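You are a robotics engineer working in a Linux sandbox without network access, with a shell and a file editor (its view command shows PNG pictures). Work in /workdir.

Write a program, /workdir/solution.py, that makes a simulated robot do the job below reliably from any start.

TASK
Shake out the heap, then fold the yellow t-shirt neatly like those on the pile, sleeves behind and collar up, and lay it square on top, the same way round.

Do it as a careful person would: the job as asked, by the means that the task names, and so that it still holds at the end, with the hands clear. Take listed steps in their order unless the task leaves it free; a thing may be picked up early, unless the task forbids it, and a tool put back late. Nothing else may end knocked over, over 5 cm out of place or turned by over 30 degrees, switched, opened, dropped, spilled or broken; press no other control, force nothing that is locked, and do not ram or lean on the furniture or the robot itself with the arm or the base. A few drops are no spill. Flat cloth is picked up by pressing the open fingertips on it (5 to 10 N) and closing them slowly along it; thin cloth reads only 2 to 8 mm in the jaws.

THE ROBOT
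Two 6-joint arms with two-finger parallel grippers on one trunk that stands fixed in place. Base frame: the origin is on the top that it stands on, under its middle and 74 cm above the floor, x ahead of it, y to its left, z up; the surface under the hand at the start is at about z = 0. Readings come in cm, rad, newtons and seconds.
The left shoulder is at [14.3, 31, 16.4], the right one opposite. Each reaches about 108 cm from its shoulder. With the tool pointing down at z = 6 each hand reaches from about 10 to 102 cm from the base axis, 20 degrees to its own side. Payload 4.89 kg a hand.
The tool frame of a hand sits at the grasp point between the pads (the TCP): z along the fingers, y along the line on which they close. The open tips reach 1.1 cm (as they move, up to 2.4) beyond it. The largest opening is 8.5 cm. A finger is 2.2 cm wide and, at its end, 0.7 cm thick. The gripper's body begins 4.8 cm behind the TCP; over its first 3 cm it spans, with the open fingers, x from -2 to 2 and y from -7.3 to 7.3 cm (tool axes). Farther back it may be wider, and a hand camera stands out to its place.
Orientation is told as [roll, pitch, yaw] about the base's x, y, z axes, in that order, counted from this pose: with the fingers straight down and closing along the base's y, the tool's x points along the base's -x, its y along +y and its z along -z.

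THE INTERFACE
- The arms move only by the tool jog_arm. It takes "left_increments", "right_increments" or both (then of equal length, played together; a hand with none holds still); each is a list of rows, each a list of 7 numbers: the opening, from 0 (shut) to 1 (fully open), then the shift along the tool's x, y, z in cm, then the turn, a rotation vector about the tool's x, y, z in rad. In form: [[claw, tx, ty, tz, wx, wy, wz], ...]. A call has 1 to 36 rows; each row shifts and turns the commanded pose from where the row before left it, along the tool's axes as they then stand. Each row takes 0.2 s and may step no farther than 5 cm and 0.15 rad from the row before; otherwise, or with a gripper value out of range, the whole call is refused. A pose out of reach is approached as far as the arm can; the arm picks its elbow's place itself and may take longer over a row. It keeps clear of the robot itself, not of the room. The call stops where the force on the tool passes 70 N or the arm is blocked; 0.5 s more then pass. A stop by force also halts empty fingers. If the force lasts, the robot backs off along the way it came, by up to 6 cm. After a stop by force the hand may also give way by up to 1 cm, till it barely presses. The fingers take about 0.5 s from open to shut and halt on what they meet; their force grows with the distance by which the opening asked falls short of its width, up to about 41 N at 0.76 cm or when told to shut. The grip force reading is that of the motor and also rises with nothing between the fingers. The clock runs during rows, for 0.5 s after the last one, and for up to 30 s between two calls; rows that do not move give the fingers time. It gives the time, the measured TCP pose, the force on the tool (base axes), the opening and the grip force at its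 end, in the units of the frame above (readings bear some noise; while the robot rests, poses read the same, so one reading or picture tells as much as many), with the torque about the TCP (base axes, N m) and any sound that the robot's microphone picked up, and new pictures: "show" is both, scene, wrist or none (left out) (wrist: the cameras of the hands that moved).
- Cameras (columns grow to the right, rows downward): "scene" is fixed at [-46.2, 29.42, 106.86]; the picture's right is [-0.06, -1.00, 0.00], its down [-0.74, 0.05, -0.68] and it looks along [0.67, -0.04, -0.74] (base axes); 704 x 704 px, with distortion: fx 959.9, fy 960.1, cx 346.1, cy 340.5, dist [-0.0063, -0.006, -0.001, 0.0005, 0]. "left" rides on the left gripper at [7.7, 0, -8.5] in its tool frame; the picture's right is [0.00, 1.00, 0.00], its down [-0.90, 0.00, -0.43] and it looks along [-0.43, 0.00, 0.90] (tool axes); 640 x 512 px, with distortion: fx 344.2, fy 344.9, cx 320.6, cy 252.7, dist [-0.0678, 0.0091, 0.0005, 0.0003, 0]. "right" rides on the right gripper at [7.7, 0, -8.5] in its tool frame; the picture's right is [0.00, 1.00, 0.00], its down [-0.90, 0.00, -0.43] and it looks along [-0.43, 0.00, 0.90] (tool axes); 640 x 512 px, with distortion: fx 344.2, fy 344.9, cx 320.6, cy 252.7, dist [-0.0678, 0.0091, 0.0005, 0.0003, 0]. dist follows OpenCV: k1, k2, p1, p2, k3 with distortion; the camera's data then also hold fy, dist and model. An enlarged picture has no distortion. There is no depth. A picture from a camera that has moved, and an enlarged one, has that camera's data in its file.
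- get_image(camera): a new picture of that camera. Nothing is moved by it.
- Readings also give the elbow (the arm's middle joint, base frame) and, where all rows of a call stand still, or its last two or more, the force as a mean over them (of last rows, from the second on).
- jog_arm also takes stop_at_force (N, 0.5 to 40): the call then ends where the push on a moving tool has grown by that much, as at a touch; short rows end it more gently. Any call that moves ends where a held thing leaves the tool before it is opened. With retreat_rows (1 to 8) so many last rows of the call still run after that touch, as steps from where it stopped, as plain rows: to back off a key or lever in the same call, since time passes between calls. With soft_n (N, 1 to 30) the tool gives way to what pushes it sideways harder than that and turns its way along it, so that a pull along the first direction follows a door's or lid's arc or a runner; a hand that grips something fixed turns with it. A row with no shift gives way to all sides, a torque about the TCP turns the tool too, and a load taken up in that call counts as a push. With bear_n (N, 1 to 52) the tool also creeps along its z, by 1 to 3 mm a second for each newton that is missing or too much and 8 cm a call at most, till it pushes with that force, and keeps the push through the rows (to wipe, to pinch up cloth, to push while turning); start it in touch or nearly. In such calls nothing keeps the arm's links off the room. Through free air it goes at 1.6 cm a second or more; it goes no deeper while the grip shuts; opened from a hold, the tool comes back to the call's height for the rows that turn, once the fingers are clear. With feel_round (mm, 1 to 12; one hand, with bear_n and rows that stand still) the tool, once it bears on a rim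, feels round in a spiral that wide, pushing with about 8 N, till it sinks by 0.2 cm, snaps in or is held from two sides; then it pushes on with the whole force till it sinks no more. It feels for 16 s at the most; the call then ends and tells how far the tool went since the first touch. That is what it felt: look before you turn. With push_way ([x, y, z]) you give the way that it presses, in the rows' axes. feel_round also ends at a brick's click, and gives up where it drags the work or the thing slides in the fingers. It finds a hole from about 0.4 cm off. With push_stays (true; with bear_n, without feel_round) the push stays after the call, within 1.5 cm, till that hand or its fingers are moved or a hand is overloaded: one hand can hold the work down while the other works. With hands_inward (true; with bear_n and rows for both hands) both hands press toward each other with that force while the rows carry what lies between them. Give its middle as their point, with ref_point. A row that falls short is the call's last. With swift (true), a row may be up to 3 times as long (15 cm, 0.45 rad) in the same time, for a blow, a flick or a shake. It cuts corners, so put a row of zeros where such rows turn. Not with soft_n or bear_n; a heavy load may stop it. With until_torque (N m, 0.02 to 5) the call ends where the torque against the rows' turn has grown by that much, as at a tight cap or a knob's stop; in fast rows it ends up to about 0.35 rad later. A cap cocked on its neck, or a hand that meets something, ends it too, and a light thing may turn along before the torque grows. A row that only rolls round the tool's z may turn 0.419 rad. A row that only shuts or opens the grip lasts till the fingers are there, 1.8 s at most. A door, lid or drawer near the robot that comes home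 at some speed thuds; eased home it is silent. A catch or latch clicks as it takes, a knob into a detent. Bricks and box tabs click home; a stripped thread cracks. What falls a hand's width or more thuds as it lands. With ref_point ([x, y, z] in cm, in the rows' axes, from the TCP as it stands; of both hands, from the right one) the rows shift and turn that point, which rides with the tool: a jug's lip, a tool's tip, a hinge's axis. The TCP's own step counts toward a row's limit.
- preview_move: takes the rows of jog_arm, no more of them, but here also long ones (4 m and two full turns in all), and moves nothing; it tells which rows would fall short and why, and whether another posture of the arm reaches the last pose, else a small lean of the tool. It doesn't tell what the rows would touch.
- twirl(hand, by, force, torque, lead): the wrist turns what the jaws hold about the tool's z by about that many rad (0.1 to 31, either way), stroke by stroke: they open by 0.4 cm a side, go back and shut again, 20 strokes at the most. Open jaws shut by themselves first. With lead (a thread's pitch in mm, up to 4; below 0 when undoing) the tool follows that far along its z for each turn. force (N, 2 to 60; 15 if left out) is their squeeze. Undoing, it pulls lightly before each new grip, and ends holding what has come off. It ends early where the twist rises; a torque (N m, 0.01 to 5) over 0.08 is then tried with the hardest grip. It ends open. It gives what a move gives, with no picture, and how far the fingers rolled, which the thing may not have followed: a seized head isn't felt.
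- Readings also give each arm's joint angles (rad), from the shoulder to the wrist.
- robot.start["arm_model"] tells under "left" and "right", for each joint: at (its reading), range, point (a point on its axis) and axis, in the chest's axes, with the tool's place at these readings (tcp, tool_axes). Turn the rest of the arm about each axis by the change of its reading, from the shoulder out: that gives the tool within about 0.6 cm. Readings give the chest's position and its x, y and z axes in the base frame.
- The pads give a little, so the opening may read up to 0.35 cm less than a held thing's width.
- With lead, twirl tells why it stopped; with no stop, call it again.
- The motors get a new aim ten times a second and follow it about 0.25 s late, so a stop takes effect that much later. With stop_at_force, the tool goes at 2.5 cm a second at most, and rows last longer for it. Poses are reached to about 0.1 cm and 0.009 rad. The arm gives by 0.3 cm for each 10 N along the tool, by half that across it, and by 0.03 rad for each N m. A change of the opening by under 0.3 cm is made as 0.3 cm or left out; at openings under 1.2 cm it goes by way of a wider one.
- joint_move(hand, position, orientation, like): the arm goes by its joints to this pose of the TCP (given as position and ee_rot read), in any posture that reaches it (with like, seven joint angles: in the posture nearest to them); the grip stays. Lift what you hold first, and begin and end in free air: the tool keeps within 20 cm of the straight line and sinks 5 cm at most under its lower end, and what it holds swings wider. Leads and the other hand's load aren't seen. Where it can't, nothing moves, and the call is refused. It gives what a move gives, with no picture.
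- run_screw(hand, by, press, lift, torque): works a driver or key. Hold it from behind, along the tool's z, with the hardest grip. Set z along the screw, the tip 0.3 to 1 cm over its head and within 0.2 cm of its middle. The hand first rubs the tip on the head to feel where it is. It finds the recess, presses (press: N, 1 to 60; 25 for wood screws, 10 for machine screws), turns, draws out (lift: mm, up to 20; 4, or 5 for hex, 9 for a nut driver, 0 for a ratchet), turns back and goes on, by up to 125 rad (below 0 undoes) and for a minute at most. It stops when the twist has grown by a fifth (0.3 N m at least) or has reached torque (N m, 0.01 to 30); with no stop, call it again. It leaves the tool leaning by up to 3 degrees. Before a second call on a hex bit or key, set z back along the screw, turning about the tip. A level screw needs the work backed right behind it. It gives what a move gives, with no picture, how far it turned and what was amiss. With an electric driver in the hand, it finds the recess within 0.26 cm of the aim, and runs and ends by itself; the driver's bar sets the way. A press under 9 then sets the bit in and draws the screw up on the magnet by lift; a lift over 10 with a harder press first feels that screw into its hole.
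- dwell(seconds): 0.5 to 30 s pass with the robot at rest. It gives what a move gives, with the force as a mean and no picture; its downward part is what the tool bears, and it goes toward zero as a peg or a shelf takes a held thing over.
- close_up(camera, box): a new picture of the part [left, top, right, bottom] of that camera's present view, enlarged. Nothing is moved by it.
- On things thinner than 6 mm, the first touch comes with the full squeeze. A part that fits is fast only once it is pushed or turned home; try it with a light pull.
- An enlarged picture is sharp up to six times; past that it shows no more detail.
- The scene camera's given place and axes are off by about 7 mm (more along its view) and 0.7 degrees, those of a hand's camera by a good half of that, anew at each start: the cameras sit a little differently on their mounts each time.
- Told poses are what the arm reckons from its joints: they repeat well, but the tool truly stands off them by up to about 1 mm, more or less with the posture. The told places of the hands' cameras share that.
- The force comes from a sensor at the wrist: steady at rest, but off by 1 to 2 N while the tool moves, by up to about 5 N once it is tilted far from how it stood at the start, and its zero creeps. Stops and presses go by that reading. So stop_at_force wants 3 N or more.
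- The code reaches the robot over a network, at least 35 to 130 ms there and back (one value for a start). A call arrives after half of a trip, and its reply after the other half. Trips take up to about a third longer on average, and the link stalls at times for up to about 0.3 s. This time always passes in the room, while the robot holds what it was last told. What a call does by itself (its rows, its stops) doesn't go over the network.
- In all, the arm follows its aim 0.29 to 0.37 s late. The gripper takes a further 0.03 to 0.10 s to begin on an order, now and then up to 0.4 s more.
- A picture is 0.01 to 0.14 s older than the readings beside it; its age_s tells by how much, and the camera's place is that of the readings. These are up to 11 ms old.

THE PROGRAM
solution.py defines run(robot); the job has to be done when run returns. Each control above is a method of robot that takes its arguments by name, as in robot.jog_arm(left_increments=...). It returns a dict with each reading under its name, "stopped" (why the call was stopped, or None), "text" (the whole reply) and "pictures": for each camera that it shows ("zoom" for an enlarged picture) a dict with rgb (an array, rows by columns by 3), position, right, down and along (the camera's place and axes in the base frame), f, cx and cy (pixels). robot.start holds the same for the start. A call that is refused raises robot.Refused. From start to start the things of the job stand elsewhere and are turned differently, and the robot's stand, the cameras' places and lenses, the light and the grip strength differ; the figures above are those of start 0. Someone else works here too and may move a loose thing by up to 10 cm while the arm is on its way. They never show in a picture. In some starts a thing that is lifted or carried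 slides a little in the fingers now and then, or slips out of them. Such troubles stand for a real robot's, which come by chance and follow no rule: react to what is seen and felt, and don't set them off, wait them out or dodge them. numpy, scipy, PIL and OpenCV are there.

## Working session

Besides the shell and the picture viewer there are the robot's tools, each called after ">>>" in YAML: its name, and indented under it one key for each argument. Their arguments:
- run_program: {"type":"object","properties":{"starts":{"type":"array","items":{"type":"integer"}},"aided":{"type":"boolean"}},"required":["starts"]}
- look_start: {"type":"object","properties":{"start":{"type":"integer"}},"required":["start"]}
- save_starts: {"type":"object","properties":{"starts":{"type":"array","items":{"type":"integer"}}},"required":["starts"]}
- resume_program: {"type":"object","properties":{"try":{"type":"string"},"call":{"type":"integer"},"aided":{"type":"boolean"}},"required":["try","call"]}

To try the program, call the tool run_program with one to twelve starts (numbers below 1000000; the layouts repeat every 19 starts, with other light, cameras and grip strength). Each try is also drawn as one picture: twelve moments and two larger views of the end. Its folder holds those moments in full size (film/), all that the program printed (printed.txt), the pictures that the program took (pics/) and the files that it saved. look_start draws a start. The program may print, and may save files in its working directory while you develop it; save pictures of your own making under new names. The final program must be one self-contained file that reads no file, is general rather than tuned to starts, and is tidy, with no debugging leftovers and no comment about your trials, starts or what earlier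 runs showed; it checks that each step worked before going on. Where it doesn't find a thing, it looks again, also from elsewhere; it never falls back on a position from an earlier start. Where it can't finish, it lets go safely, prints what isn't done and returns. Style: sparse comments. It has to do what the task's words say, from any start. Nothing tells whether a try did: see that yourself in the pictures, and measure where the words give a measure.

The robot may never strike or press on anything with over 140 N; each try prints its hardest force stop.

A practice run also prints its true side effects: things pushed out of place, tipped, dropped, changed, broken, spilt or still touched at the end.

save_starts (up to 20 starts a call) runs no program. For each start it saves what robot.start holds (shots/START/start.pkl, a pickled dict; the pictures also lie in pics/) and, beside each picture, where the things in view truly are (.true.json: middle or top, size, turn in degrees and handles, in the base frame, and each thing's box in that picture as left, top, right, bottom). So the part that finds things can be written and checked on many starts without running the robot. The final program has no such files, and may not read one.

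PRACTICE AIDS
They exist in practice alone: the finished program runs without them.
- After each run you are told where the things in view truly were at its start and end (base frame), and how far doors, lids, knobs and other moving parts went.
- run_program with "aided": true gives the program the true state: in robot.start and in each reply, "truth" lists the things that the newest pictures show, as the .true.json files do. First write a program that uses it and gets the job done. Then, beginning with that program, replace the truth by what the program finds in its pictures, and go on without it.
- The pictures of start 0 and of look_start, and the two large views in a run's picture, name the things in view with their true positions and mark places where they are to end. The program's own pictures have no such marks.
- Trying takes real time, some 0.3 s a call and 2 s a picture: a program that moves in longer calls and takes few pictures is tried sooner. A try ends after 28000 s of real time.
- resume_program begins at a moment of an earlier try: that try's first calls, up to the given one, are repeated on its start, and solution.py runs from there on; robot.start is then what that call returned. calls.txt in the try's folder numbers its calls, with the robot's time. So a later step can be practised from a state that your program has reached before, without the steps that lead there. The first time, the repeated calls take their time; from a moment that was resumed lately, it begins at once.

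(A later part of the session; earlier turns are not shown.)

```bash
cd /workdir; sed -n 1,340p src/c_job.py
```

```text
# ---------------------------------------------------------------- the job

SIDE = {"left": 1, "right": -1}
FORCE = {77: "end", 80: "end", 83: "end", 78: -1, 81: 1, 85: "hem"}  #dbg
def forced(tag):  #dbg
    import os; n = os.getcwd().split("start")[-1]; return n.isdigit() and FORCE.get(int(n)) == tag and FORCE.pop(int(n))  #dbg
HALF_SPAN = 7.2  # half the distance between the hands on the folded shirt
PARK = {"left": (vec(32, 32, 58), tool(-20, 5), 0.5), "right": (vec(38, -22, 38), tool(10, -5), 0.5)}


class Grip:
    """A pinch from above: where, with which tool axes, how it sweeps inward while it shuts, and how high the cloth and its support are."""

    def __init__(self, centre, axes, inward, sweep=0.0, height=0.7, floor=0.0):
        self.centre, self.axes, self.inward, self.sweep, self.height, self.floor = centre, axes, inward, sweep, height, floor

    def over(self):
        return at(self.centre, self.height + 1) - 11 * self.axes[:, 2], self.axes, 0.5

    def down(self, opening=4.2):
        rise = self.height + 0.2 + 1.1 * abs(self.axes[2, 0]) + opening / 2 * abs(self.axes[2, 1])
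        return at(self.centre, rise) - tip_reach(opening) * self.axes[:, 2], self.axes, opening / FULL_OPENING

    def way(self):
        low = tips(at(self.centre, self.floor + 0.3), self.axes, 0.5)
        return [self.over(), blend(self.over(), low, 0.6), low]


def over_fold(frame, s, lean=12):
    """Axes of a tool that closes along the frame, with its camera on the outer side."""
    return tool(heading(frame.axis) - 90 * s, lean)


def closing_along(way, slack=(0, -20, 20), leans=(0, -15, 15, -30, 30, -42, 42)):
    """Cost and axes of tools that close about along a level direction."""
    yaws = [(abs(off), wrap(heading(way) + off + flip)) for off in slack for flip in (-90, 90)]
    return [(off / 30 + abs(lean) / 25 + abs(yaw) / 300, tool(yaw, lean)) for off, yaw in yaws for lean in leans]


class Job:
    def __init__(self, robot):
        self.hands = Hands(robot)
        self.lane, self.laid = 19.0, np.zeros((2, 2))

    # ------------------------------------------------------------ looking

    def view(self, hand, z=0.6):
        return Plan(self.hands.picture(hand), z, self.hands.walls)

    def withdraw(self):
        H = self.hands
        if any(H.claw[h] < 0.25 for h in HANDS):
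            H.play({h: [(*H.pose(h)[:2], max(0.35, H.claw[h]))] for h in HANDS})
        low = [h for h in HANDS if H.position(h)[2] < 11]
        if low:
            H.play(H.trace({h: [(H.position(h) - 4 * H.axes(h)[:, 2] + 2 * UP,), (H.position(h) - 7 * H.axes(h)[:, 2] + 5 * UP,)] for h in low}))

    def look(self, z=0.6):
        """The shirt from above, with both hands out of the way."""
        H = self.hands
        self.withdraw()
        shirt = None
        for hand, x, y, lean in (("left", 42, self.lane - 1, -14), ("left", 40, 34, -20), ("right", 42, -14, -20), ("left", 42, 12, -30)):
            H.travel({hand: (vec(x, y, 50), tool(0, lean), 1.0), OTHER[hand]: PARK[OTHER[hand]]})
            shirt = self.view(hand, z).cloth() or shirt
            if shirt and shirt.whole:
                break
        if not shirt:
            raise Trouble("the yellow shirt is not to be seen")
        keep(H, shirt, "look")  #dbg
        if H.pile and self.pile_moved(shirt.plan):
            self.find_pile()
        return shirt

    def pile_moved(self, plan):
        pile = self.hands.pile
        top = plan.coloured()
        return top and np.mean(pile.outside(np.c_[plan.raised(top.points, pile.shape.plan.z), np.zeros(len(top.points))]) > 2) > 0.05

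    def aim(self, hands, target, height, offsets=((0, 0), (6, 0), (6, 6), (11, 0), (11, 8))):
        """Puts a hand's camera about above a place, with the fingers out of the picture's middle; tells which hand."""
        H, found = self.hands, []
        for hand in hands:
            options = []
            for offset in offsets:
                for yaw in (0, 30, -30, 60, -60, 90, -90):
                    for lean in (-12, -24):
                        R = tool(yaw, lean)
                        p = at(target + offset, height) - R @ vec(7.7, 0, -8.5)
                        options.append((np.linalg.norm(offset) / 4 + abs(yaw) / 90 + abs(lean + 12) / 30, [(p, R, 1.0)]))
            ways, room = H.choose({hand: options}, 3)
            found.append((room, hand, ways[hand][0]))
            if room > 2:
                break
        _, hand, pose = max(found, key=lambda f: f[0])
        H.travel({hand: pose})
        return hand

    def pile_top(self, near):
        """The top shirt of the pile, seen from right above."""
        H = self.hands
        z = H.pile.shape.plan.z if H.pile else 6.0
        for _ in range(3):
            self.aim(["right"], near, 44 + z)
            top = self.view("right", z).coloured()
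            if not top:
                return None
            near = top.middle
            if top.whole and np.linalg.norm(near - top.plan.eye[:2]) < 15:
                break
        return top

    def find_pile(self, near=None):
        H = self.hands
        near = H.pile.frame.origin if H.pile else near
        for place in ([] if near is None else [near]) + [vec(24, -22), vec(36, -34), vec(36, -4)]:
            top = self.pile_top(place)
            if top:
                break
        else:
            raise Trouble("the pile is not to be seen")
        if not H.pile:
            H.travel({"right": (H.position("right") + vec(6, 17, 0), H.axes("right"), 1.0)})
            aside = self.view("right", top.plan.z).coloured()
            if not aside or np.linalg.norm(aside.middle - top.middle) > 5:
                raise Trouble("the pile is not to be seen from two sides")
            top = Plan(top.plan.picture, height_of(top, aside), H.walls).coloured() or top
        H.pile = Pile(top)
        keep(H, top, "pile")  #dbg
        print("pile", H.pile.frame.origin.round(1), round(heading(H.pile.frame.axis), 1), np.round([H.pile.length, H.pile.width, H.pile.top], 1))  #dbg
        self.lane = float(np.clip(self.pile_edge(19, 31) + 26, 18.5, max(18.5, min(24, H.walls[1] - 35.5))))

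    def pile_edge(self, near, far):
        """How far to the left the pile reaches between two values of x."""
        outline = self.hands.pile.shape.outline
        return outline[(outline[:, 0] > near) & (outline[:, 0] < far), 1].max(initial=-30)

    def survey(self):
        H = self.hands
        H.travel({"left": (vec(42, 20, 54), tool(0, -12), 1.0), "right": PARK["right"]})
        picture = H.picture("left")
        H.walls = Plan(picture, 0, H.walls).walls()
        print("walls", H.walls.round(1))  #dbg
        plan = Plan(picture, 5, H.walls)
        heap, pile = plan.cloth(), plan.coloured()
        self.find_pile(pile and pile.middle)
        return heap or self.look(5)

    # ------------------------------------------------------------ gripping

    def plan(self, options, enough=2.0, others=()):
        """Of each hand's (cost, way, grip) options the best, as ways and grips; where that is tight, other sets are tried."""
        best = None
        for choices in chain([options], others):
            ways, room = self.hands.choose(choices, enough)
            if not best or room > best[0] + 0.3:
                best = room, ways, {h: next(o[2] for o in choices[h] if o[1] is ways[h]) for h in choices}
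            if room > 0.3:
                break
        if best[0] < -0.3:
            raise Trouble("the arms cannot reach there")
        return best[1:]

    def pinch(self, grips, opening=4.2, force=8, lead=1):
        """Presses the open fingertips on the cloth and shuts them slowly, `lead` rows behind the sweep; a miss is tried again farther in."""
        H = self.hands
        H.travel({h: grip.over() for h, grip in grips.items()})
        for _ in range(3):
            H.go({h: [grip.down(opening)] for h, grip in grips.items()}, 3.5)
            shut = np.r_[np.zeros(4), np.linspace(0, 1, 7)[1:], 1, 1]
            rows = {h: [(H.position(h) + 0.06 * (i % 2) * H.axes(h)[:, 0] + at(grip.inward, 0) * grip.sweep * swept, H.axes(h), (1 - k) * opening / FULL_OPENING)
                        for i, (k, swept) in enumerate(zip(shut, np.r_[shut[lead:], np.ones(lead)]))] for h, grip in grips.items()}
            if not H.play(rows, bear_n=force):
                H.play({h: [H.pose(h)[:2] + (0,)] for h in grips})
            note(H, "pinched")  #dbg
            grips = {h: Grip(g.centre + 0.6 * g.inward, g.axes, g.inward, 0.6 * g.sweep, g.height) for h, g in grips.items() if H.width(h) < 0.15}
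            if not grips:
                return
            H.go({h: [(H.position(h) - 2 * H.axes(h)[:, 2], None, 0.5)] for h in grips})
            opening += 0.4
        raise Trouble("the fingers did not catch the cloth")

    def carry(self, ways, step=3.5):
        """Goes along the ways from where the hands are shut in them, and pauses where they open."""
        shut = [i for i, pose in enumerate(next(iter(ways.values()))) if pose[2] == 0]
        first, last = shut[0], shut[-1] + 1
        self.hands.go({h: way[first:last] for h, way in ways.items()}, step)
        note(self.hands, "carried")  #dbg
        self.hands.go({h: [way[last], (None,), *way[last + 1:]] for h, way in ways.items()}, 3)

    def shake(self, hands, depth):
        H = self.hands
        H.play({h: [(H.position(h) - depth * k * UP, H.axes(h), 0) for k in (1, 0, 1, 0, 0)] for h in hands}, swift=True)

    def take_heap(self, heap):
        """Takes the heap by its top, or presses on it and pinches if it is low; tells with which hand."""
        H = self.hands
        for _ in range(4):
            middle = heap.middle
            floor = H.pile.top * (H.pile.outside(at(middle, 0)) < 2)
            tools = [(lean / 25 + abs(yaw - 20) / 60, tipped(tool(yaw), direction(way), lean))
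                     for yaw, (lean, way) in product((20, 50, -10, -40), [(0, 0), *product((12, 24, 36), range(0, 360, 45))])]
            options = [(cost, [(at(middle, floor + 9.5) - k * R[:, 2], R, 0.7) for k in (9, 0)], None) for cost, R in tools]
            for hand in HANDS[::1 if middle[1] > 0 else -1]:
                H.travel({OTHER[hand]: PARK[OTHER[hand]]})
                ways, room = H.choose({hand: options})
                if room > 0.3:
                    break
            way = ways[hand]
            H.travel({hand: (way[0][0] + 8 * UP, way[0][1], 1.0)})
            seen = self.view(hand, 5).cloth()
            keep(H, seen, "heap")  #dbg
            if seen and np.linalg.norm(seen.middle - middle) < 5:
                H.go({hand: way})
                H.play({hand: [(*H.pose(hand)[:2], 0)]})
                note(H, "top")  #dbg
                if not H.holds(hand):
                    grips = [(cost, Grip(middle, R, vec(0, 0), height=floor + 4, floor=floor)) for cost, R in tools]
                    self.pinch(self.plan({hand: [(cost, grip.way(), grip) for cost, grip in grips]})[1], force=6)
                return hand
            heap = self.look(5)
        raise Trouble("the heap does not stay where it was seen")

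    def corner_options(self, hand, shirt, corner, extra=0.0):
        inward = shirt.inward(corner, 5)
        tools = closing_along(perp(inward), (0, -25, 25, -50, 50, 75, -75), (0, -20, 20, -35, 35))
        grips = [(cost + extra, Grip(corner + 2.5 * inward, R, inward, height=1.0)) for cost, R in tools]
        return [(cost, grip.way() + [(vec(45, 20 * SIDE[hand], 35), *self.hoist(hand)[0][1:])], grip) for cost, grip in grips]

    def take_corner(self, hand, shirt, merit):
        """Pinches a corner of the outline that has a high merit and is within reach; tells where."""
        merit = merit + 1.5 * np.minimum(shirt.sharpness(10), 1.3)
        peaks = np.flatnonzero(merit == ndimage.maximum_filter1d(merit, 33, mode="wrap"))
        options = [o for i in peaks[np.argsort(-merit[peaks])][:3]
                   for o in self.corner_options(hand, shirt, shirt.outline[i], 1.5 * (merit.max() - merit[i]))]
        grips = self.plan({hand: options})[1]
        self.pinch(grips, 4.5)
        return grips[hand].centre

    def take_pair(self, shirt):
        """Pinches two corners far apart, but not the two that the shirt was last laid by; tells whether there were such."""
        pairs = [np.array(pair) for pair in permutations(shirt.corners(), 2) if pair[0][1] > pair[1][1] + 10]
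        spans = [np.linalg.norm(pair[0] - pair[1]) * (np.linalg.norm(pair - self.laid, axis=1).max() > 8) for pair in pairs]
        wide = [pairs[i] for i in np.argsort(spans)[::-1][:4] if spans[i] > max(42, max(spans) - 5)]
        print("    pairs", [(p.round(1).tolist(), np.linalg.norm(p[0] - p[1]).round(1)) for p in wide])  #dbg
        options = ({h: self.corner_options(h, shirt, corner) for h, corner in zip(HANDS, pair)} for pair in wide)
        try:
            grips = self.plan(next(options), others=options)[1]
        except (Trouble, StopIteration):
            return False
        self.pinch(grips, 4.5)
        return True

    # ------------------------------------------------------------ shaking out

    @staticmethod
    def hoist(hand):
        return [(vec(45, 5, 35), tool(-30 * SIDE[hand], 10), 0), (vec(47, 3, 66), tool(-50 * SIDE[hand], 45), 0)]

    def pass_on(self, holder, taker, short=False):
        """Hangs the shirt up, shakes it and lays it in a line; the taker pinches the far end. Tells the line's length."""
        H, s, free = self.hands, SIDE[taker], OTHER[holder]
        ways = {holder: [(None,), H.backed(holder, 14)] + self.hoist(holder)}
        if H.claw[free] == 0:
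            ways[free] = [(H.position(free) - 6 * H.axes(free)[:, 2], None, 0.6), blend(H.pose(free), PARK[free], 0.7), PARK[free]]
        H.go(ways)
        self.shake([holder], 12)
        high, low = tool(-55 * SIDE[holder], 45), tool(-20 * SIDE[holder])
        if s < 0:
            way = [(vec(49, -11, 55), high), (vec(47, 37, 3.5), low)]
        elif short:
            way = [(vec(45, 18, 50), high), (vec(45, 14, 36), turned(high, low, 0.3)), (vec(51, -16, 3.5), low)]
        else:
            way = [(vec(44, 24, 55), high), (vec(52, -24, 3.5), low)]
        H.go({holder: way})
        note(H, "laid")  #dbg
        held = H.position(holder)[:2]
        if holder == taker:
            self.withdraw()
        H.travel({taker: (vec(50, 6 + 14 * s, 42), tool(0, -15), 1.0)})
        shirt = self.view(taker, 1.0).cloth()
        if not shirt:
            raise Trouble("the yellow shirt is not where it was laid")
        keep(H, shirt, "line")  #dbg
        reach = np.linalg.norm(shirt.outline - held, axis=1)
        end = self.take_corner(taker, shirt, reach - 0.12 * shirt.outline[:, 0])
        print("    length", np.linalg.norm(end - held).round(1))  #dbg
        return np.linalg.norm(end - held)

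    def lay_across(self):
        """Lifts the shirt by the two corners held, draws it taut, shakes it and lays it out towards the far side."""
        H = self.hands
        span = min(np.linalg.norm(H.position("left") - H.position("right")), 52)
        left = float(np.clip(self.pile_edge(15, 34) + 43, 37, max(37, H.walls[1] - 17)))
        H.go({h: [H.backed(h, 10), (vec(44, left - 3 - span * (s < 0), 50), tool(-50 * s, 10), 0)] for h, s in SIDE.items()})
        H.play(H.trace({"right": [(vec(44, left - 58, 50),)]}, 1), stop_at_force=4)
        note(H, "taut")  #dbg
        span = H.position("left")[1] - H.position("right")[1] - 1
        self.shake(HANDS, 10)
        options = {}
        for h, s in SIDE.items():
            y, end = left - span * (s < 0), H.walls[0] - 10.5
            options[h] = []
            for (first, x), yaw, last in product(((-25, 25), (-25, 28), (-10, 31)), (30, 10), (25, 10)):
                near = tipped(tool(-30 * s), (1, 0), first)
                way = [(vec(x, y - 3, 37), near, 0), (vec(x + 2, y - 3, 30), near, 0), (vec(end, y, 3.5), tipped(tool(-yaw * s), (1, 0), last), 0)]
                way.insert(2, blend(way[1], way[2], 0.7))
                options[h].append(((x - 25) / 2 + abs(yaw - 30) / 40 + abs(last - 25) / 30, way, None))
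        H.go(self.plan(options, 1.5)[0])
        note(H, "across")  #dbg
        self.laid = np.array([H.position(h)[:2] for h in HANDS])

    def shake_out(self, hand):
        """From the corner that this hand holds to the lowest one, till the two lie far apart; then out onto the table."""
        for _ in range(3):
            if self.pass_on(hand, OTHER[hand]) > 46:
                break
            hand = OTHER[hand]
        self.lay_across()

    def lay_by_shoulders(self, shirt, ends, half):
        """Lifts the shirt by its shoulders, shakes it and draws it down with the collar near; tells whether they were in reach."""
        H = self.hands

        def pose(s, x, z, lean=0, claw=0):
            return tips(vec(x, self.lane + s * (half - 0.5), z), tipped(tool(-90 * s, 0.4 * z * (s < 0)), (1, 0), lean), claw)

        options = {}
        for h, s in SIDE.items():
            inward = shirt.inward(ends[s], 3)
            options[h] = []
            for off, lean in product((0, -20, 20, -40, 40), (0, 15, -15, 30, -30)):
                grip = Grip(ends[s] + 0.9 * inward, tool(heading(inward) - 90 * s + off, lean), inward)
                options[h].append((abs(off) / 20 + abs(lean) / 25, grip.way() + [pose(s, 38, 48)], grip))
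        try:
            grips = self.plan(options)[1]
        except Trouble:
            return False
```

```bash
cd /workdir; sed -n 341,660p src/c_job.py; cat tools/fake.py tools/dry.py tools/b.sh tools/ed.py
```

```text
        self.pinch(grips, force=7)
        length = HEM[0] + 2.4 - 0.58 * half
        far = min(H.walls[0] - 8, length + 14.5)
        H.go({h: [H.backed(h, 10), pose(s, 38, length + 8)] for h, s in SIDE.items()})
        self.shake(HANDS, 8)
        self.carry({h: [pose(s, far, length + 5, 25), pose(s, far, length + 1.5, 25), pose(s, 36, 21, -10), pose(s, 22, 5, -36), pose(s, 17.5, 1.8, -45),
                        pose(s, 17.5, 1.8, -45, 0.3), pose(s, 17.5, 4, -47, 0.3), pose(s, 24, 11, -40, 0.3)] for h, s in SIDE.items()}, 4.8)
        return True

    def lay_by_hem(self, corners):
        """Lifts the shirt by its hem, shakes it and draws it out from the robot, so that collar and sleeves trail flat."""
        H = self.hands
        hem = Frame(corners[-1], -perp(corners[1] - corners[-1]))
        inset = max(2.0, (max(corners[1][0], corners[-1][0]) - H.walls[0] + 6.5) / hem.axis[0])

        def pose(s, x, z, lean, half=14.2, claw=0):
            return tips(vec(x, self.lane + s * half, z), tipped(tool(0, lean), (0, 1), 0.5 * z * (s < 0)), claw)

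        options = {}
        for h, s in SIDE.items():
            centre = corners[s] - inset * hem.axis - 0.7 * s * hem.side
            grips = [(abs(off) / 20 + lean / 30, Grip(centre, tool(heading(hem.axis) + off, lean), -s * hem.side, 2.1))
                     for off, lean in product((0, 15, -15), (0, 15, 21, 27, 34))]
            options[h] = [(cost, grip.way(), grip) for cost, grip in grips]
        self.pinch(self.plan(options)[1])
        length, end = HEM[0] - inset, H.walls[0] - 3.5 - inset
        H.go({h: [H.backed(h, 10), pose(s, 36, length + 8, -10)] for h, s in SIDE.items()})
        self.shake(HANDS, 8)
        # The opened fingers brush outward, which lays the gripped corners flat.
        self.carry({h: [pose(s, 17.5, length + 6, -28), pose(s, 18, length + 1.5, -28), pose(s, 36, 25, 0), pose(s, end - 3, 5, 28), pose(s, end, 1.5, 32),
                        pose(s, end, 1.5, 32, claw=0.3), pose(s, end, 1.5, 32, 18.5, 0.3), pose(s, end - 5, 9, 32, 18.5, 0.3)] for h, s in SIDE.items()}, 4.8)

    def spread(self, shirt, anew):
        """Works on the shirt till it lies flat on its front with the collar near; gives its shape and frame."""
        H, last = self.hands, []
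        for turn in range(14):
            neck = shirt.area > 600 and find_neck(shirt)
            face_up = shoulders = None
            if neck:
                frame, side = neck
                a, b = frame.local(shirt.blots).T
                face_up = np.sum((a > 4) & (a < 22) & (np.abs(b) < 9)) > 8 * Plan.SCALE ** 2
                flat = not face_up and (last[-1:] == ["shoulders"] if turn else not anew) and lies_flat(shirt, frame)
                if flat and abs(heading(flat.axis)) < 7 and abs(flat.origin[1] - self.lane) < 4:
                    return shirt, flat
                shoulders = last[-1:] != ["shoulders"] and find_shoulders(shirt, frame, side)
            hem = last[-2:] != ["hem", "hem"] and find_hem(shirt)
            if H.now["time_s"] > 430: raise Trouble("enough")  #dbg
            last.append(None)
            if face_up:
                # Which hand holds which sleeve decides the face that comes to lie up.
                side = side or -1
                hand = "left" if side < 0 else "right"
                self.take_corner(hand, shirt, -np.linalg.norm(shirt.outline - frame.place(mirrored(CUFF, side)), axis=1))
                self.shake_out(hand)
            elif shoulders and self.lay_by_shoulders(shirt, *shoulders):
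                last[-1] = "shoulders"
            elif hem:
                self.lay_by_hem(hem)
                last[-1] = "hem"
            elif self.take_pair(shirt):
                self.lay_across()
            elif shirt.area < 340 or H.pile.outside(at(shirt.middle, 0)) < 2:
                self.pass_on(self.take_heap(shirt), "left", short=True)
                self.shake_out("left")
            else:
                self.take_corner("left", shirt, np.linalg.norm(shirt.outline - shirt.middle, axis=1) + 0.2 * shirt.outline[:, 1])
                self.shake_out("left")
            shirt = self.look()
        raise Trouble("the shirt would not lie flat")

    # ------------------------------------------------------------ folding

    @staticmethod
    def turning(crease, s, edges, sleeve):
        """Options for taking the shirt's side at one of the (cost, place) edges and turning it over the crease."""
        out, options = s * crease.side, []
        tools = [(cost, R, 2.1) for cost, R in closing_along(out, (0, -20, 20, -40, 40), (0, -15, 15, -30, 30) if sleeve else (0, 15, 21, 27))]
        if sleeve:
            tools += [(cost + 3, R, 0.0) for cost, R in closing_along(crease.axis, (0,), (0, -20, 20))]
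        low = (2.3 if sleeve else 1.6) + 0.8 * (s > 0)
        for (cost, R, sweep), (extra, edge) in product(tools, edges):
            grip = Grip(edge - (1.0 if sweep else 2.2) * out, R, -out, sweep, 1.2 if sleeve else 0.7)
            r = (grip.centre - crease.origin) @ out - sweep
            pivot = grip.centre - (sweep + r) * out
            r = max(r, 3.5)
            arc = [(r * u, 1.2 + r * z) for u, z in ((0.87, 0.42), (0.5, 0.8), (0, 1), (-0.38, 0.87), (-0.77, 0.5))]
            arc += [(-r - 0.3, low + 0.5), (-r, low)]
            for share in (1, 0.5, 0):
                way = [tips(at(pivot + u * out, z), tipped(R, out, share * roll)) for (u, z), roll in zip(arc, (-5, 0, 8, 16, 24, 32, 35))]
                # The opened fingers brush on, which lays the gripped edge flat.
                way += [tips(at(pivot - (r + u) * out, low + z), way[-1][1], 0.3) for u, z in ((0, 0), (3, 0.5), (4, 8))]
                options.append((cost + (1 - share) * (1 if sleeve else 3) + extra, grip.way() + way, grip))
        return options

    def fold_side(self, shirt, frame, s):
        """Turns one side with its sleeve over; gives the crease. That runs inward, since the hem half widens again when it hangs."""
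        H = self.hands
        a, b = frame.local(shirt.outline).T
        b = s * b
        end = min(np.median(a[(a > 35) & (np.abs(b) < 9)]) - 2.5, (H.walls[0] - 7.5 - frame.place((0, s * HEM[1]))[0]) / frame.axis[0])
        spots = [np.argmax(np.where(np.abs(a - station) < 1, b, -99)) for station in (10, 12.5, 15, 17.5)]
        # A sleeve that is turned far under would reach out beyond a wide crease.
        line = H.pile.width / 2 - np.clip(19.3 - b[spots[1]], 0.4, 1.1)
        top, bottom = frame.place([(12.5, s * line), (44, s * (H.pile.width / 2 - 2.6))])
        crease = Frame(top, bottom - top)
        cuff = [(0.3 * abs(a[i] - 12.5) + 0.3 * (b.max() - b[i]), shirt.outline[i]) for i in spots]
        sleeve = self.turning(crease, s, cuff, True)
        hem = self.turning(crease, s, [(0, frame.place((end, s * b[np.abs(a - end) < 1].max())))], False)
        ways, grips = self.plan({"left": sleeve, "right": hem}, 1.3, [{"left": hem, "right": sleeve}, {"left": sleeve}])
        print("    line", round(line, 1), "sleeve", b[spots].round(1))  #dbg
        for h in ways: print("   ", h, grips[h].centre.round(1), euler(grips[h].axes), euler(ways[h][-1][1]))  #dbg
        self.pinch(grips)
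        self.carry(ways)
        return crease

    def tuck_in(self, tip, out, excess):
        """Takes a sleeve's tip by its top layer and moves it onto the folded side."""
        options = []
        for cost, R in closing_along(perp(out), (0, -20, 20), (0, -20, 20, -35, 35)):
            grip = Grip(tip - 4 * out, R, -out, height=2.5)
            way = [tips(at(grip.centre - u * out, z), R, claw) for u, z, claw in
                   ((1, 5, 0), (excess + 3.5, 5, 0), (excess + 4, 3.5, 0), (excess + 4, 3.5, 0.3), (excess + 5, 10, 0.3))]
            options.append((cost, grip.way() + way, grip))
        ways, grips = self.plan({"left": options}, 1.3)
        self.pinch(grips, 3.4, 5)
        self.carry(ways)

    def fold_sides(self, shirt, frame):
        stations = np.arange(-6, 32)
        for s in (-1, 1):
            outline = frame.local(shirt.outline[::4])
            fixed = outline[(np.abs(outline[:, 1]) < 6) & (outline[:, 0] < 5) | (s * outline[:, 1] < -6) & (outline[:, 0] < 43)]
            crease = self.fold_side(shirt, frame, s)
            for tucked in (False, True):
                shirt = self.look(1.3)
                edge = s * flanks(shirt, crease, stations)[s > 0]
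                bulge = (edge - np.median(edge[(stations > 8) & (stations < 20)]))[stations < 10]
                print("    side", s, "edge", edge[::3].round(1), "bulge", bulge.max().round(1), "hem", frame.local(shirt.outline)[:, 0].max().round(1), frame.origin.round(1), round(heading(frame.axis), 1))  #dbg
                if edge.min() < -3.5 or np.median(edge) > 1.8 or edge.max() > (2.0 if tucked else 4.5):
                    raise Trouble("a side did not fold over neatly")
                if tucked or bulge.max() < 1.4:
                    break
                i = np.argmax(bulge)
                self.tuck_in(crease.place((stations[i], s * edge[i])), s * crease.side, bulge[i])
            frame = shirt.fit(frame, fixed)
            if forced(s): raise Trouble("forced")  #dbg
        return shirt, frame

    def fold_up(self, shirt, frame):
        """Carries the hem over towards the collar."""
        H = self.hands
        a, b = frame.local(shirt.points).T
        hem = min(np.percentile(a[np.abs(b - 5 * s) < 2], 99) for s in (1, -1))
        station = min(hem - 1.7, (H.walls[0] - 6.3 - frame.origin[0]) / frame.axis[0])
        edges = flanks(shirt, frame, [station])
        options = {}
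        for h, s in SIDE.items():
            # The tool is rolled so that its outer finger runs on the table and scoops up all layers.
            centre = frame.place((station, edges[s > 0][0] - 0.7 * s))
            grips = [(abs(off) / 20 + lean / 30 + abs(roll - 22) / 6,
                      Grip(centre, tipped(tool(heading(frame.axis) + off, lean), -s * frame.side, roll), -s * frame.side, 0.9, 0.8))
                     for off, lean, roll in product((0, 15, -15), (20, 27, 34), (10, 16, 22, 27))]
            options[h] = [(cost, grip.way() + [tips(at(centre + grip.sweep * grip.inward, 0.5), grip.axes)], grip) for cost, grip in grips]
        grips = self.plan(options)[1]
        for h in grips: print("   ", h, grips[h].centre.round(1), euler(grips[h].axes))  #dbg
        # The stiff layers take up some length in the fold and in a bend ahead of the fingers.
        travel = 2 * (station - H.pile.length - 4.6) + HEM[0] - hem
        held = {h: frame.local(grip.centre + grip.sweep * grip.inward) for h, grip in grips.items()}
        half = (held["left"][1] - held["right"][1]) / 2
        for h, s in SIDE.items():
            end = vec(held[h][0] - travel, s * half + b[(a > 5) & (a < 20)].mean())
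            options[h] = []
            for off, lean, roll in product((0, 15, -15), (15, 0, -15, -30), (10, 18, 26)):
                Q = tipped(tool(heading(frame.axis) + off, lean), -s * frame.side, roll)
                way = [tips(at(frame.place(held[h] + (end - held[h]) * (1 - np.cos(np.pi * u)) / 2), 1.5 + 3 * u + 0.3 * travel * np.sin(np.pi * u)),
                            turned(grips[h].axes, Q, u)) for u in np.linspace(0, 1, 7)[1:]]
                way += [tips(at(frame.place(end + (k, 0)), z), Q, 0.3) for k, z in ((0, 4.5), (0, 10), (4, 14))]
                options[h].append((abs(off) / 20 + (15 - lean) / 30 + roll / 30, way, None))
        ways = self.plan(options, 1.5)[0]
        print("    land", [euler(ways[h][-1][1]) for h in HANDS])  #dbg
        self.pinch(grips, force=10)
        self.carry(ways)
        packet = self.look(2.0)
        a, b = frame.local(packet.points).T
        print("    packet a", np.percentile(a, [0, 99.5]).round(1), "b", np.percentile(b, [1, 99]).round(1), "nose", [np.percentile(a[np.abs(b - 6.5 * s) < 1.5], 99).round(1) for s in (1, -1)], "hem", hem.round(1), "station", round(station, 1))  #dbg
        if abs(np.ptp(a) - H.pile.length + 1) > 4.5 or np.ptp(b) > H.pile.width + 2.5:
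            raise Trouble("the hem did not fold up neatly")
        if forced("hem"): raise Trouble("forced")  #dbg
        return packet

    # ------------------------------------------------------------ stacking

    def hanging_middle(self, length):
        """The b, in the pile's frame, midway between the lower corners of the packet that hangs from the hands."""
        H, edges = self.hands, []
        for h, s in SIDE.items():
            plan = self.view(h, H.position(h)[2] - length)
            a, b = np.moveaxis(H.pile.frame.local(plan.xy) - H.pile.frame.local(H.position(h)[:2]), -1, 0)
            seen = largest(plan.yellow() & (np.abs(a) < 7) & (np.abs(b) < 9))
            if not seen.any():
                raise Trouble("the shirt does not hang from the hands")
            edges.append(s * np.max(s * H.pile.frame.local(plan.xy[seen])[:, 1]))
            cv2.imwrite(f"hang{COUNT[0]}_{h}.png", plan.picture["rgb"][..., ::-1]); COUNT[0] += 1  #dbg
        print("    hang edges", np.round(edges, 1), "middle", np.mean(edges).round(1)); tell(H)  #dbg
        return np.mean(edges)

    def lift_packet(self, packet, frame):
        """Takes the packet by its fold; gives the b of its middle and its length."""
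        H = self.hands
        a, b = frame.local(packet.points).T
        middle = np.percentile(b, [2, 98]).mean()
        fold = {s: np.percentile(a[np.abs(b - middle - s * HALF_SPAN) < 1.5], 99) for s in (1, -1)}
        length, options = (fold[1] + fold[-1]) / 2, {}
        for h, s in SIDE.items():
            # The outer finger slides under the fold like a wedge, so that no layer is gathered up alone.
            centre, upright = frame.place((fold[s] - 0.3, middle + s * HALF_SPAN)), over_fold(frame, s)
            options[h] = []
            for tilt, lean in product((32, 26, 20, 12), (12, 4, 20)):
                grip = Grip(centre, tipped(over_fold(frame, s, lean), -frame.axis, tilt), -frame.axis, 1.0, 0.5)
                way = [tips(at(centre - k * frame.axis, z), turned(grip.axes, upright, u))
                       for k, z, u in ((4, 10, 0.3), (7, 20, 0.7), (4, H.pile.top + 24, 1))]
                options[h].append(((32 - tilt) / 5 + abs(lean - 12) / 12, grip.way() + way, grip))
        ways, grips = self.plan(options, 1.5)
        print("    wedge", [euler(grips[h].axes) for h in HANDS])  #dbg
        self.pinch(grips, force=7, lead=5)
        H.go({h: way[-3:] for h, way in ways.items()}, 3.5)
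        return middle, length

    def stack(self, packet, frame):
        """Drapes the packet backwards over the pile, which turns its front up."""
        H = self.hands
        self.find_pile()
        middle, length = self.lift_packet(packet, frame)
        pile, slant = H.pile, 0.0
        front, rear = pile.length / 2, 3.5 - length / 2

        def pose(s, a, z, R, claw=0):
            """With a slant the left hand draws that much harder. Cloth leaves the jaws straight, so a hand that points back stays short."""
            a, z = vec(a, z) + s * slant * unit(vec(a - front, z))
            return tips(at(pile.frame.place((a - 1.3 * R[:2, 2] @ pile.frame.axis, s * HALF_SPAN + middle / 2)), pile.top + z), R, claw)

        for _ in range(2):
            H.go({h: [pose(s, front + 6, 24, over_fold(pile.frame, s))] + [(None,)] * 4 for h, s in SIDE.items()}, 3.5)
            askew = self.hanging_middle(length) - middle / 2 - 0.5
            slant = float(np.clip(slant - askew * HALF_SPAN / length, -1.5, 1.5))
            if abs(askew) < 1:
                break
        print("    slant", round(slant, 2), "hands' middle", round(middle / 2, 1))  #dbg
        steps = ((front + 3.5, 20.5, 0.2), (front - 0.5, 19, 0.35), (front - 4.5, 17.5, 0.5), (front / 2 - 3, 14.7, 0.68),
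                 (-1.5, 12, 0.85), (rear + 2.5, 7, 1), (rear, 3.2, 1))
        options = {}
        for h, s in SIDE.items():
            options[h] = []
            for twist, (lean, way) in product((0, -20, 20), [(0, 0), *product((18, 35, 50), range(-180, 180, 20))]):
                R = tipped(over_fold(pile.frame.moved(degrees=twist), s, 0), direction(way), lean)
                poses = [pose(s, a, z, turned(H.axes(h), R, u)) for a, z, u in steps]
                poses += [pose(s, rear + a, z, R, 0.3) for a, z in ((0, 3.2), (-1, 7.5), (1.5, 14))]
                options[h].append((abs(twist) / 25 + lean / 30, poses, None))
        ways = self.plan(options)[0]
        print("    place", [euler(ways[h][-1][1]) for h in HANDS])  #dbg
        self.carry(ways, 3)
        H.go({h: [(H.position(h) + vec(7, 7, 14), None, 1.0)] for h in HANDS})

    def check_stack(self):
        H, pile = self.hands, self.hands.pile
        H.travel({"left": PARK["left"]})
        shirt = self.view(self.aim(["right"], pile.frame.origin, pile.top + 45), pile.top + 1.5).cloth()
        if not shirt:
            raise Trouble("the shirt is not on the pile")
        keep(H, shirt, "end")  #dbg
        seen = np.percentile(pile.frame.local(shirt.outline), [1, 99], axis=0)
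        off = seen - np.outer((-0.5, 0.5), (pile.length, pile.width))
        print("    edges off (rear, right / front, left)", off.round(1).tolist(), "fill", round(shirt.area / np.prod(seen[1] - seen[0]), 2), "print", len(shirt.blots) // 36)  #dbg
        if np.abs(off).max() > 2.5 or np.abs(off[1] - off[0]).max() > 3 or shirt.area < 0.8 * np.prod(seen[1] - seen[0]):
            raise Trouble("the shirt does not lie square on the pile")
        if forced("end"): raise Trouble("forced")  #dbg

    # ------------------------------------------------------------ the whole job

    def let_go(self):
        """Lowers what is held to the table before the hands open."""
        H = self.hands
        high = [h for h in HANDS if H.holds(h) and H.position(h)[2] > 12]
        try:
            if high:
                H.go({h: [(vec(46, H.position(h)[1], H.position(h)[2]),), (vec(48, H.position(h)[1], 8),)] for h in high})
        except Trouble:
            pass
        self.withdraw()

    def attempt(self, keep_hold, anew):
        H = self.hands
        holders = [h for h in HANDS if H.holds(h)]
        if holders and keep_hold:
            self.shake_out(holders[0])
        else:
            self.let_go()
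        shirt, frame = self.fold_sides(*self.spread(self.look() if H.pile else self.survey(), anew))
        self.stack(self.fold_up(shirt, frame), frame)
        self.check_stack()


def run(robot):
    job, reasons = Job(robot), [None, ""]
    for _ in range(8):
        try:
            job.attempt("slipped" in reasons[-1], reasons[-1] == reasons[-2])
            print("The yellow shirt lies folded on the pile.")
            return
        except (Trouble, robot.Refused) as trouble:
            reasons.append(str(trouble))
            print("Trying again:", trouble)
            note(job.hands, "trouble")  #dbg
            if job.hands.now["time_s"] > 300: break  #dbg
    print("Not done: the shirt is not folded on the pile, because", reasons[-1])
    job.let_go()
"""Kinematic stand-in for the robot: catches crashes and unreachable ways before a real run."""
import sys, pickle, numpy as np, importlib.util, os
from scipy.spatial.transform import Rotation as Rot
DOWN=np.diag([-1.,1,-1])
def module(path='/workdir/solution.py'):
    sp=importlib.util.spec_from_file_location('sol',path); S=importlib.util.module_from_spec(sp); sp.loader.exec_module(S); return S
class Fake:
    class Refused(Exception): pass
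    def __init__(s,S,start=14,draw=None):
        s.S=S; s.start=pickle.load(open(f'/workdir/shots/{start}/start.pkl','rb')); s.st=dict(s.start)
        s.arms={h:S.Arm(s.start['arm_model'][h],np.array(s.start['chest position'])) for h in S.HANDS}
        s.draw=draw; s.log=[]
    def jog_arm(s,left_increments=None,right_increments=None,**kw):
        st=dict(s.st); n=0
        for h,rows in(('left',left_increments),('right',right_increments)):
            if rows is None: continue
            assert 1<=len(rows)<=36; n=len(rows)
            p=np.array(st[h+'_position']); R=Rot.from_euler('xyz',st[h+'_ee_rot']).as_matrix()@DOWN
            q=np.array(st[h+'_joint angles'])[s.S.Arm.JOINTS]
            for r in rows:
                m=3 if kw.get('swift') else 1
                assert 0<=r[0]<=1 and np.linalg.norm(r[1:4])<=5*m and np.linalg.norm(r[4:])<=.15*m,r
                p=p+R@r[1:4]; R=R@Rot.from_rotvec(r[4:]).as_matrix(); q=s.arms[h].inverse(p[None],R[None],q[None])[0][0]
            st[h+'_position']=list(p); st[h+'_ee_rot']=list(Rot.from_matrix(R@DOWN).as_euler('xyz')); st[h+'_width']=max(0.3,rows[-1][0]*8.5)
            st[h+'_joint angles']=list(np.insert(q,2,0))
        st['time_s']+=n*.2+.6; st['stopped']=None; s.st=st; s.log.append(st); return st
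    def dwell(s,seconds): s.st=dict(s.st,time_s=s.st['time_s']+seconds); return s.st
    def get_image(s,camera):
        if camera=='scene': return dict(pictures={'scene':s.start['pictures']['scene']})
        p=np.array(s.st[camera+'_position']); R=Rot.from_euler('xyz',s.st[camera+'_ee_rot']).as_matrix()@DOWN
        pic=dict(position=p+R@[7.7,0,-8.5],right=R@[0,1,0],down=R@[-.9026,0,-.4305],along=R@[-.4305,0,.9026],f=344.2,cx=320.,cy=253.)
        im=np.full((512,640,3),(170,155,135),np.uint8)
        import cv2
        for poly,z,col in s.draw(s):
            uv=s.S.project(pic,np.c_[np.array(poly,float),np.full(len(poly),z)]); cv2.fillPoly(im,[uv.round().astype(np.int32)],col)
        pic['rgb']=im; return dict(pictures={camera:pic})
"""dry.py starts... : runs solution.py on a kinematic stand-in with an idealised shirt."""
import sys,os,pickle,json,glob,time,io,contextlib,traceback; sys.path.insert(0,'/workdir/tools')
from fake import *
S=module(); os.makedirs('/tmp/fk',exist_ok=True); os.chdir('/tmp/fk'); S.keep=lambda *a:None; S.note=lambda *a:None
WALL={**{k:55.5 for k in (7,9,10,11,12,13,14,17,18)},**{k:65.3 for k in (1,3,4,5,6,8,15,16)},0:75,2:75}
GUESS={5:((26,-28),-15),7:((15,-21.4),-7),9:((20,-28),-25)}
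def layout(s):
    T={t['name']:t for f in glob.glob(f'/workdir/shots/{s}/pics/*.true.json') for t in json.load(open(f))['things']}
    b=T.get('folded blue t-shirt'); c,d=(b['centre'][:2],b['yaw']+90) if b else GUESS[s]
    return np.array(T['yellow t-shirt']['centre'][:2]),S.Frame(c,S.direction(d))
Y=(160,120,25); BW=float(os.environ.get('BW',20))
half=np.array([S.NAPE,(1.2,3),S.NECK,S.SHOULDER,S.CUFF,S.CUFF_END,S.ARMPIT,S.HEM-(2,0)]); full=np.vstack([half,half[::-1]*(1,-1)])
def one(s):
    heap,PF=layout(s); st=dict(cloth=[heap+9*S.direction(a) for a in range(0,360,20)],z=5,n=0)
    def draw(F):
        w=WALL[s]; out=[([(63.7,-90),(64.3,-90),(64.3,90),(63.7,90)],0,(100,90,80)),([(0,w-.3),(70,w-.3),(70,w+.3),(0,w+.3)],0,(100,90,80))]
        out.append((PF.place([(-12.2,-10.75),(10,-10.75),(12.2,-5.5),(11,0),(12.2,5.5),(10,10.75),(-12.2,10.75)]),6.2,(50,75,130)))
        out.append((PF.place([(11.5,0)+r*S.direction(a) for r,A in ((6,range(100,261,10)),(6.6,range(260,99,-10))) for a in A]),6.2,(40,60,104)))
        return out+[(st['cloth'],st['z'],Y)]
    F=Fake(S,s,draw); J=S.Job
    class T(J):
        def shake(self,hands,d):
            J.shake(self,hands,d)
            if len(hands)==1: st['pending']=hands[0]
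        def view(self,hand,z=0.6):
            h=st.pop('pending',None)
            if h:
                E=self.hands.position(h)[:2] if self.hands.claw[h]==0 else np.array([51,-16.]); st['n']+=1
                w=S.unit(np.array([2,-48.]) if E[1]>10 else np.array([-7,48.])); G=S.Frame(E,w)
                st['cloth']=G.place([(0,2),(10,9),(26,11),(27,0),(26,-11),(10,-9),(0,-2)] if st['n']==1 else [(0,1),(35,10),(50,-2),(35,-10),(0,-1)] if st['n']==2 else [(0,1),(25,10),(40,5),(53,7),(51,-8),(30,-10),(0,-1)]); st['z']=1
            return J.view(self,hand,z)
        def lay_across(self):
            J.lay_across(self); L,R=[(self.hands.position(h)+2.4*self.hands.axes(h)[:,2])[:2] for h in S.HANDS]
            G=S.Frame(L+(0,2),S.direction(S.heading(R-L)-S.heading(S.mirrored(S.HEM,-1)-S.CUFF))).moved(*-S.CUFF)
            st['cloth']=G.place(np.vstack([half[:5],[S.mirrored(S.HEM,-1)],half[6::-1]*(1,-1)]))
        def lay_by_shoulders(self,*a):
            r=J.lay_by_shoulders(self,*a); st['G']=S.Frame((11.5,self.lane),S.direction(0)); ab=st['ab']=S.along(np.vstack([full,full[:1]]),.3); ab[ab[:,0]>44.9,0]=47; ab[:,1]=np.clip(ab[:,1],-BW,BW); st['cloth']=st['G'].place(ab); return r
        def lay_by_hem(self,*a):
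            J.lay_by_hem(self,*a); st['G']=S.Frame((14.5,self.lane),S.direction(0)); ab=st['ab']=S.along(np.vstack([full,full[:1]]),.3); ab[ab[:,0]>44.9,0]=46.5; ab[:,1]=np.clip(ab[:,1],-BW,BW); st['cloth']=st['G'].place(ab)
        def fold_side(self,sh,fr,s_):
            r=J.fold_side(self,sh,fr,s_); ab=st["ab"]=S.along(st["ab"],.3); ab[:,1]=s_*np.minimum(s_*ab[:,1],10.5-0.078*ab[:,0]); st["cloth"]=st["G"].place(ab); return r
        def look(self,z=.6):
            if z==2: st['ab'][:,0]=np.minimum(st['ab'][:,0],22.5); st['cloth']=st['G'].place(st['ab']); st['z']=2
            return J.look(self,z)
        def hanging_middle(self,l): st["hm"]=st.get("hm",-2.0)+1; return st["hm"]
        def check_stack(self,*a):
            st['cloth']=PF.place([(-12,-10.5),(12,-10.5),(12,10.5),(-12,10.5)]); st['z']=8; return J.check_stack(self,*a)
    for name in 'survey take_heap pass_on lay_across lay_by_shoulders lay_by_hem fold_side fold_up stack check_stack'.split():
        def wrapd(f,name=name):
            def g(self,*a,**k): print(f'@{F.st["time_s"]:.0f} {name}'); return f(self,*a,**k)
            return g
        setattr(T,name,wrapd(getattr(T,name)))
    S.Job=T; t=time.time()
    try: S.run(F)
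    except Exception: traceback.print_exc(file=sys.stdout)
    finally: S.Job=J
    print('lane',round(st['G'].origin[1],1) if 'G' in st else None,'time',round(F.st['time_s']),'cpu',round(time.time()-t))
quiet='-q' in sys.argv
for s in [int(a) for a in sys.argv[1:] if a!='-q']:
    print('=====',s); buf=io.StringIO()
    with contextlib.redirect_stdout(buf): one(s)
    at=''
    for l in buf.getvalue().splitlines():
        if not quiet: print(l); continue
        if l.startswith('@'): at=l; continue
        if 'choose' in l and float(l.split()[2])>0.9 and float(l.split()[4])<6: continue
        if l.startswith('    ') and 'choose' not in l and 'File' not in l: continue
        print(at,l)
#!/bin/bash
cd /workdir; tools/mk.sh src/a_motion.py src/b_see.py src/dbg.py src/c_job.py
class Ed:
    def __init__(s,p): s.p='/workdir/src/'+p; s.t=open(s.p).read()
    def rep(s,a,b):
        assert s.t.count(a)==1,(a,s.t.count(a)); s.t=s.t.replace(a,b); return s
    def between(s,a,b,new):
        assert s.t.count(a)==1,(a,s.t.count(a))
        i=s.t.index(a); j=s.t.index(b,i) if b else len(s.t); s.t=s.t[:i]+new+s.t[j:]; return s
    def save(s): open(s.p,'w').write(s.t)
```

```bash
cd /workdir; cat /tmp/cal.py; echo ------; cat /tmp/cal2.py; echo -----; cat src/x5.py; ls runs | tail -20
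```

```text
import sys,re,glob,pickle,os,collections; sys.path.insert(0,'/workdir/tools')
from fake import *
S=module('/tmp/solution_035.py'); N = "base sh up el fore w1 w2 w3 palm cam box heel tips".split(); r=S.Arm.RADII
class R_: pass
rows=[]
for f in sorted(glob.glob('/workdir/runs/037_*/previews.dat')):
    out,model=pickle.load(open(f,'rb'))
    for pre,goal,mover,pv,now in out:
        R=R_(); R.start=dict(now,arm_model=model); H=S.Hands(R); oth=S.OTHER[mover]
        m=re.search(r'\(row \d+: ([^;]*); short by ([\d.]+) cm and ([\d.]+)',pv)
        short=np.linalg.norm(H.position(mover)-goal[mover][0])
        A,B=(H.arms[h].links(H.joints(h)[None],[0.5]) for h in (mover,oth))
        G=np.array([[S.gap(A[:,a:a+1],r[a:a+1],B[:,b:b+1],r[b:b+1])[0] for b in range(13)] for a in range(13)])
        i=np.unravel_index(G.argmin(),G.shape)
        rem=[l for l in now['text'].splitlines() if re.match(r'(left|right) hand',l)]
        rows.append(dict(mover=mover,pv=m and (m[1],float(m[2])),short=round(float(short),1),G=G,g=round(float(G.min()),1),pair=(N[i[0]],N[i[1]]),A=A[0],B=B[0],rem=rem,stopped=now['stopped'],F=[H.arms[h].forward(H.joints(h)[None]) for h in (mover,oth)],oshort=np.linalg.norm(H.position(oth)-goal[oth][0])))
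pickle.dump(rows,open('/tmp/cal.pkl','wb'))
print(len(rows),collections.Counter((x['short']>0.5,bool(x['pv'])) for x in rows))
print([x['rem'] for x in rows if x['rem']][:3])
D=collections.defaultdict(lambda:[[],[]])
for x in rows: D[tuple(sorted(x['pair']))][int(x['short']>0.5)].append(x['g'])
for p,(a,b) in sorted(D.items(),key=lambda t:-len(t[1][0])-len(t[1][1]))[:32]: print(p,'ok',len(a),np.sort(a)[:6].tolist(),'stop',np.sort(b).tolist())
print([(x['short'],x['pv'] and x['pv'][1]) for x in rows if x['short']>.5 or x['pv']][:50])
------
import sys,pickle,itertools; sys.path.insert(0,'/workdir/tools')
from fake import *
S=module('/tmp/solution_035.py')
rows=pickle.load(open('/tmp/cal.pkl','rb'))
stop=np.array([bool(x['pv']) for x in rows])
def pts(F):
    x,R,P,_=F; x,R,P=x[0],R[0],P[0]; Z=R[:,2]; inw=S.unit(P[1]-P[0])
    d={f'P{i}':P[i] for i in range(6)}; d['E']=P[2]+13.1*inw
    for k in (0,5,10,15,20): d[f'x{k}']=x-k*Z
    return d
A=[pts(x['F'][0]) for x in rows]; B=[pts(x['F'][1]) for x in rows]
names=list(A[0]); segs=list(itertools.combinations_with_replacement(names,2))
def arr(A): return np.array([[(a[i],a[j]) for i,j in segs] for a in A])
a,b=arr(A),arr(B); z=np.zeros(1)
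D=np.stack([S.gap(a[:,i:i+1,None][:, :, 0][:,None].repeat(len(segs),1),z,b[:,:,None],z) for i in range(len(segs))],1)
print(D.shape, np.linalg.norm(A[0]['P5']-A[0]['x0']),[np.linalg.norm(A[0][f'P{i}']-A[0][f'P{i+1}']).round(1) for i in range(5)])
left=stop.copy()
for it in range(8):
    m=np.minimum(np.sort(D[~stop],0)[0]+0.2,np.sort(D[stop],0)[1])
    c=((D[left]<m+0.5)).sum(0)
    o=np.argsort(-c.ravel())[:4]
    print([(segs[i],segs[j],int(c[i,j]),m[i,j].round(1)) for i,j in zip(*np.unravel_index(o,c.shape))])
    i,j=np.unravel_index(o[0],c.shape); left&=~(D[:,i,j]<m[i,j]+.5); print(left.sum())
-----


import os
SIDE_ = {"left": 1, "right": -1}
def run(robot):
    H = Hands(robot); H.walls = vec(64, 55.5)
    seed = int(os.getcwd().split("start")[-1]) if "start" in os.getcwd() else 0
    rng = np.random.default_rng(seed + 100)
    H.travel({h: (*READY[h][:2], 0.5) for h in HANDS})
    out, r = [], Arm.RADII
    def rows(h, poses):
        p, R, _ = H.pose(h); table = []
        for q, Q, claw in poses:
            table.append([float(v) for v in (claw, *(R.T @ (q - p)), *rotvec(R.T @ Q))]); p, R = q, Q
        return table
    def hands_gap(A, B): return gap(A[:, 8:], r[8:], B[:, 8:], r[8:]).min()
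    while len(out) < 22 and time.time() - T0 < 480:
        n = 40
        G = {h: [(vec(rng.uniform(18, 55), rng.uniform(-8, 38) , rng.uniform(15, 26)), tipped(tool(rng.uniform(-100, 100)), direction(rng.uniform(0, 360)), rng.uniform(0, 42)), 0.5) for _ in range(n)] for h in HANDS}
        F = {h: H.follow(h, [[g] for g in G[h]], lead=5) for h in HANDS}
        ok = {h: np.flatnonzero(F[h][1] > 1.8) for h in HANDS}
        for i, j in [(i, j) for i in ok["left"][:8] for j in ok["right"][:8]]:
            A, B = F["left"][0][i], F["right"][0][j]
            if not 0.5 < H.apart(A, B) + 3 < 2.5 or hands_gap(A, B) < 3.5: continue
            goal = {"left": G["left"][i], "right": G["right"][j]}
            done = False
            for _ in range(6):
                mover = HANDS[rng.integers(2)]
                d = 14 * unit(rng.normal(size=3) + vec(0, SIDE_[mover], 0.3))
                pre = dict(goal); pre[mover] = (goal[mover][0] + d, *goal[mover][1:])
                if pre[mover][0][2] < 15: continue
                paths = H.trace({h: [pre[h]] for h in HANDS}, 8, 0.3)
                L = {h: H.follow(h, [paths[h]]) for h in HANDS}
                if min(L[h][1][0] for h in HANDS) < 1.5 or H.apart(L["left"][0], L["right"][0])[0] + 3 < 10: continue
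                if not H.play(paths, swift=True): H.play(H.trace({h: [pre[h]] for h in HANDS}))
                path = H.trace({mover: [goal[mover]]}, 2)
                if H.clearance(path) < -3: break
                table = rows(mover, path[mover])
                pv = robot.preview_move(**{mover + "_increments": table})["text"]
                H.now = robot.jog_arm(**{mover + "_increments": table})
                out.append((pre, goal, mover, pv, {k: v for k, v in H.now.items() if k not in ("pictures", "truth")}))
                try: H.play(H.trace({mover: [pre[mover]]}, 9, 0.3), swift=True)
                except Trouble: pass
                done = True
                break
            if done: break
        else:
            if rng.random() < 0.2:
                try: H.travel({h: (*READY[h][:2], 0.5) for h in HANDS})
                except Trouble: break
    pickle.dump((out, robot.start["arm_model"]), open("previews.dat", "wb"))
    print(len(out), time.time() - T0)
036_start10
036_start11
036_start2
036_start3
036_start4
036_start5
036_start6
036_start7
036_start8
036_start9
037_start0
037_start1
037_start2
037_start3
037_start4
037_start5
037_start6
037_start7
037_start8
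037_start9
```

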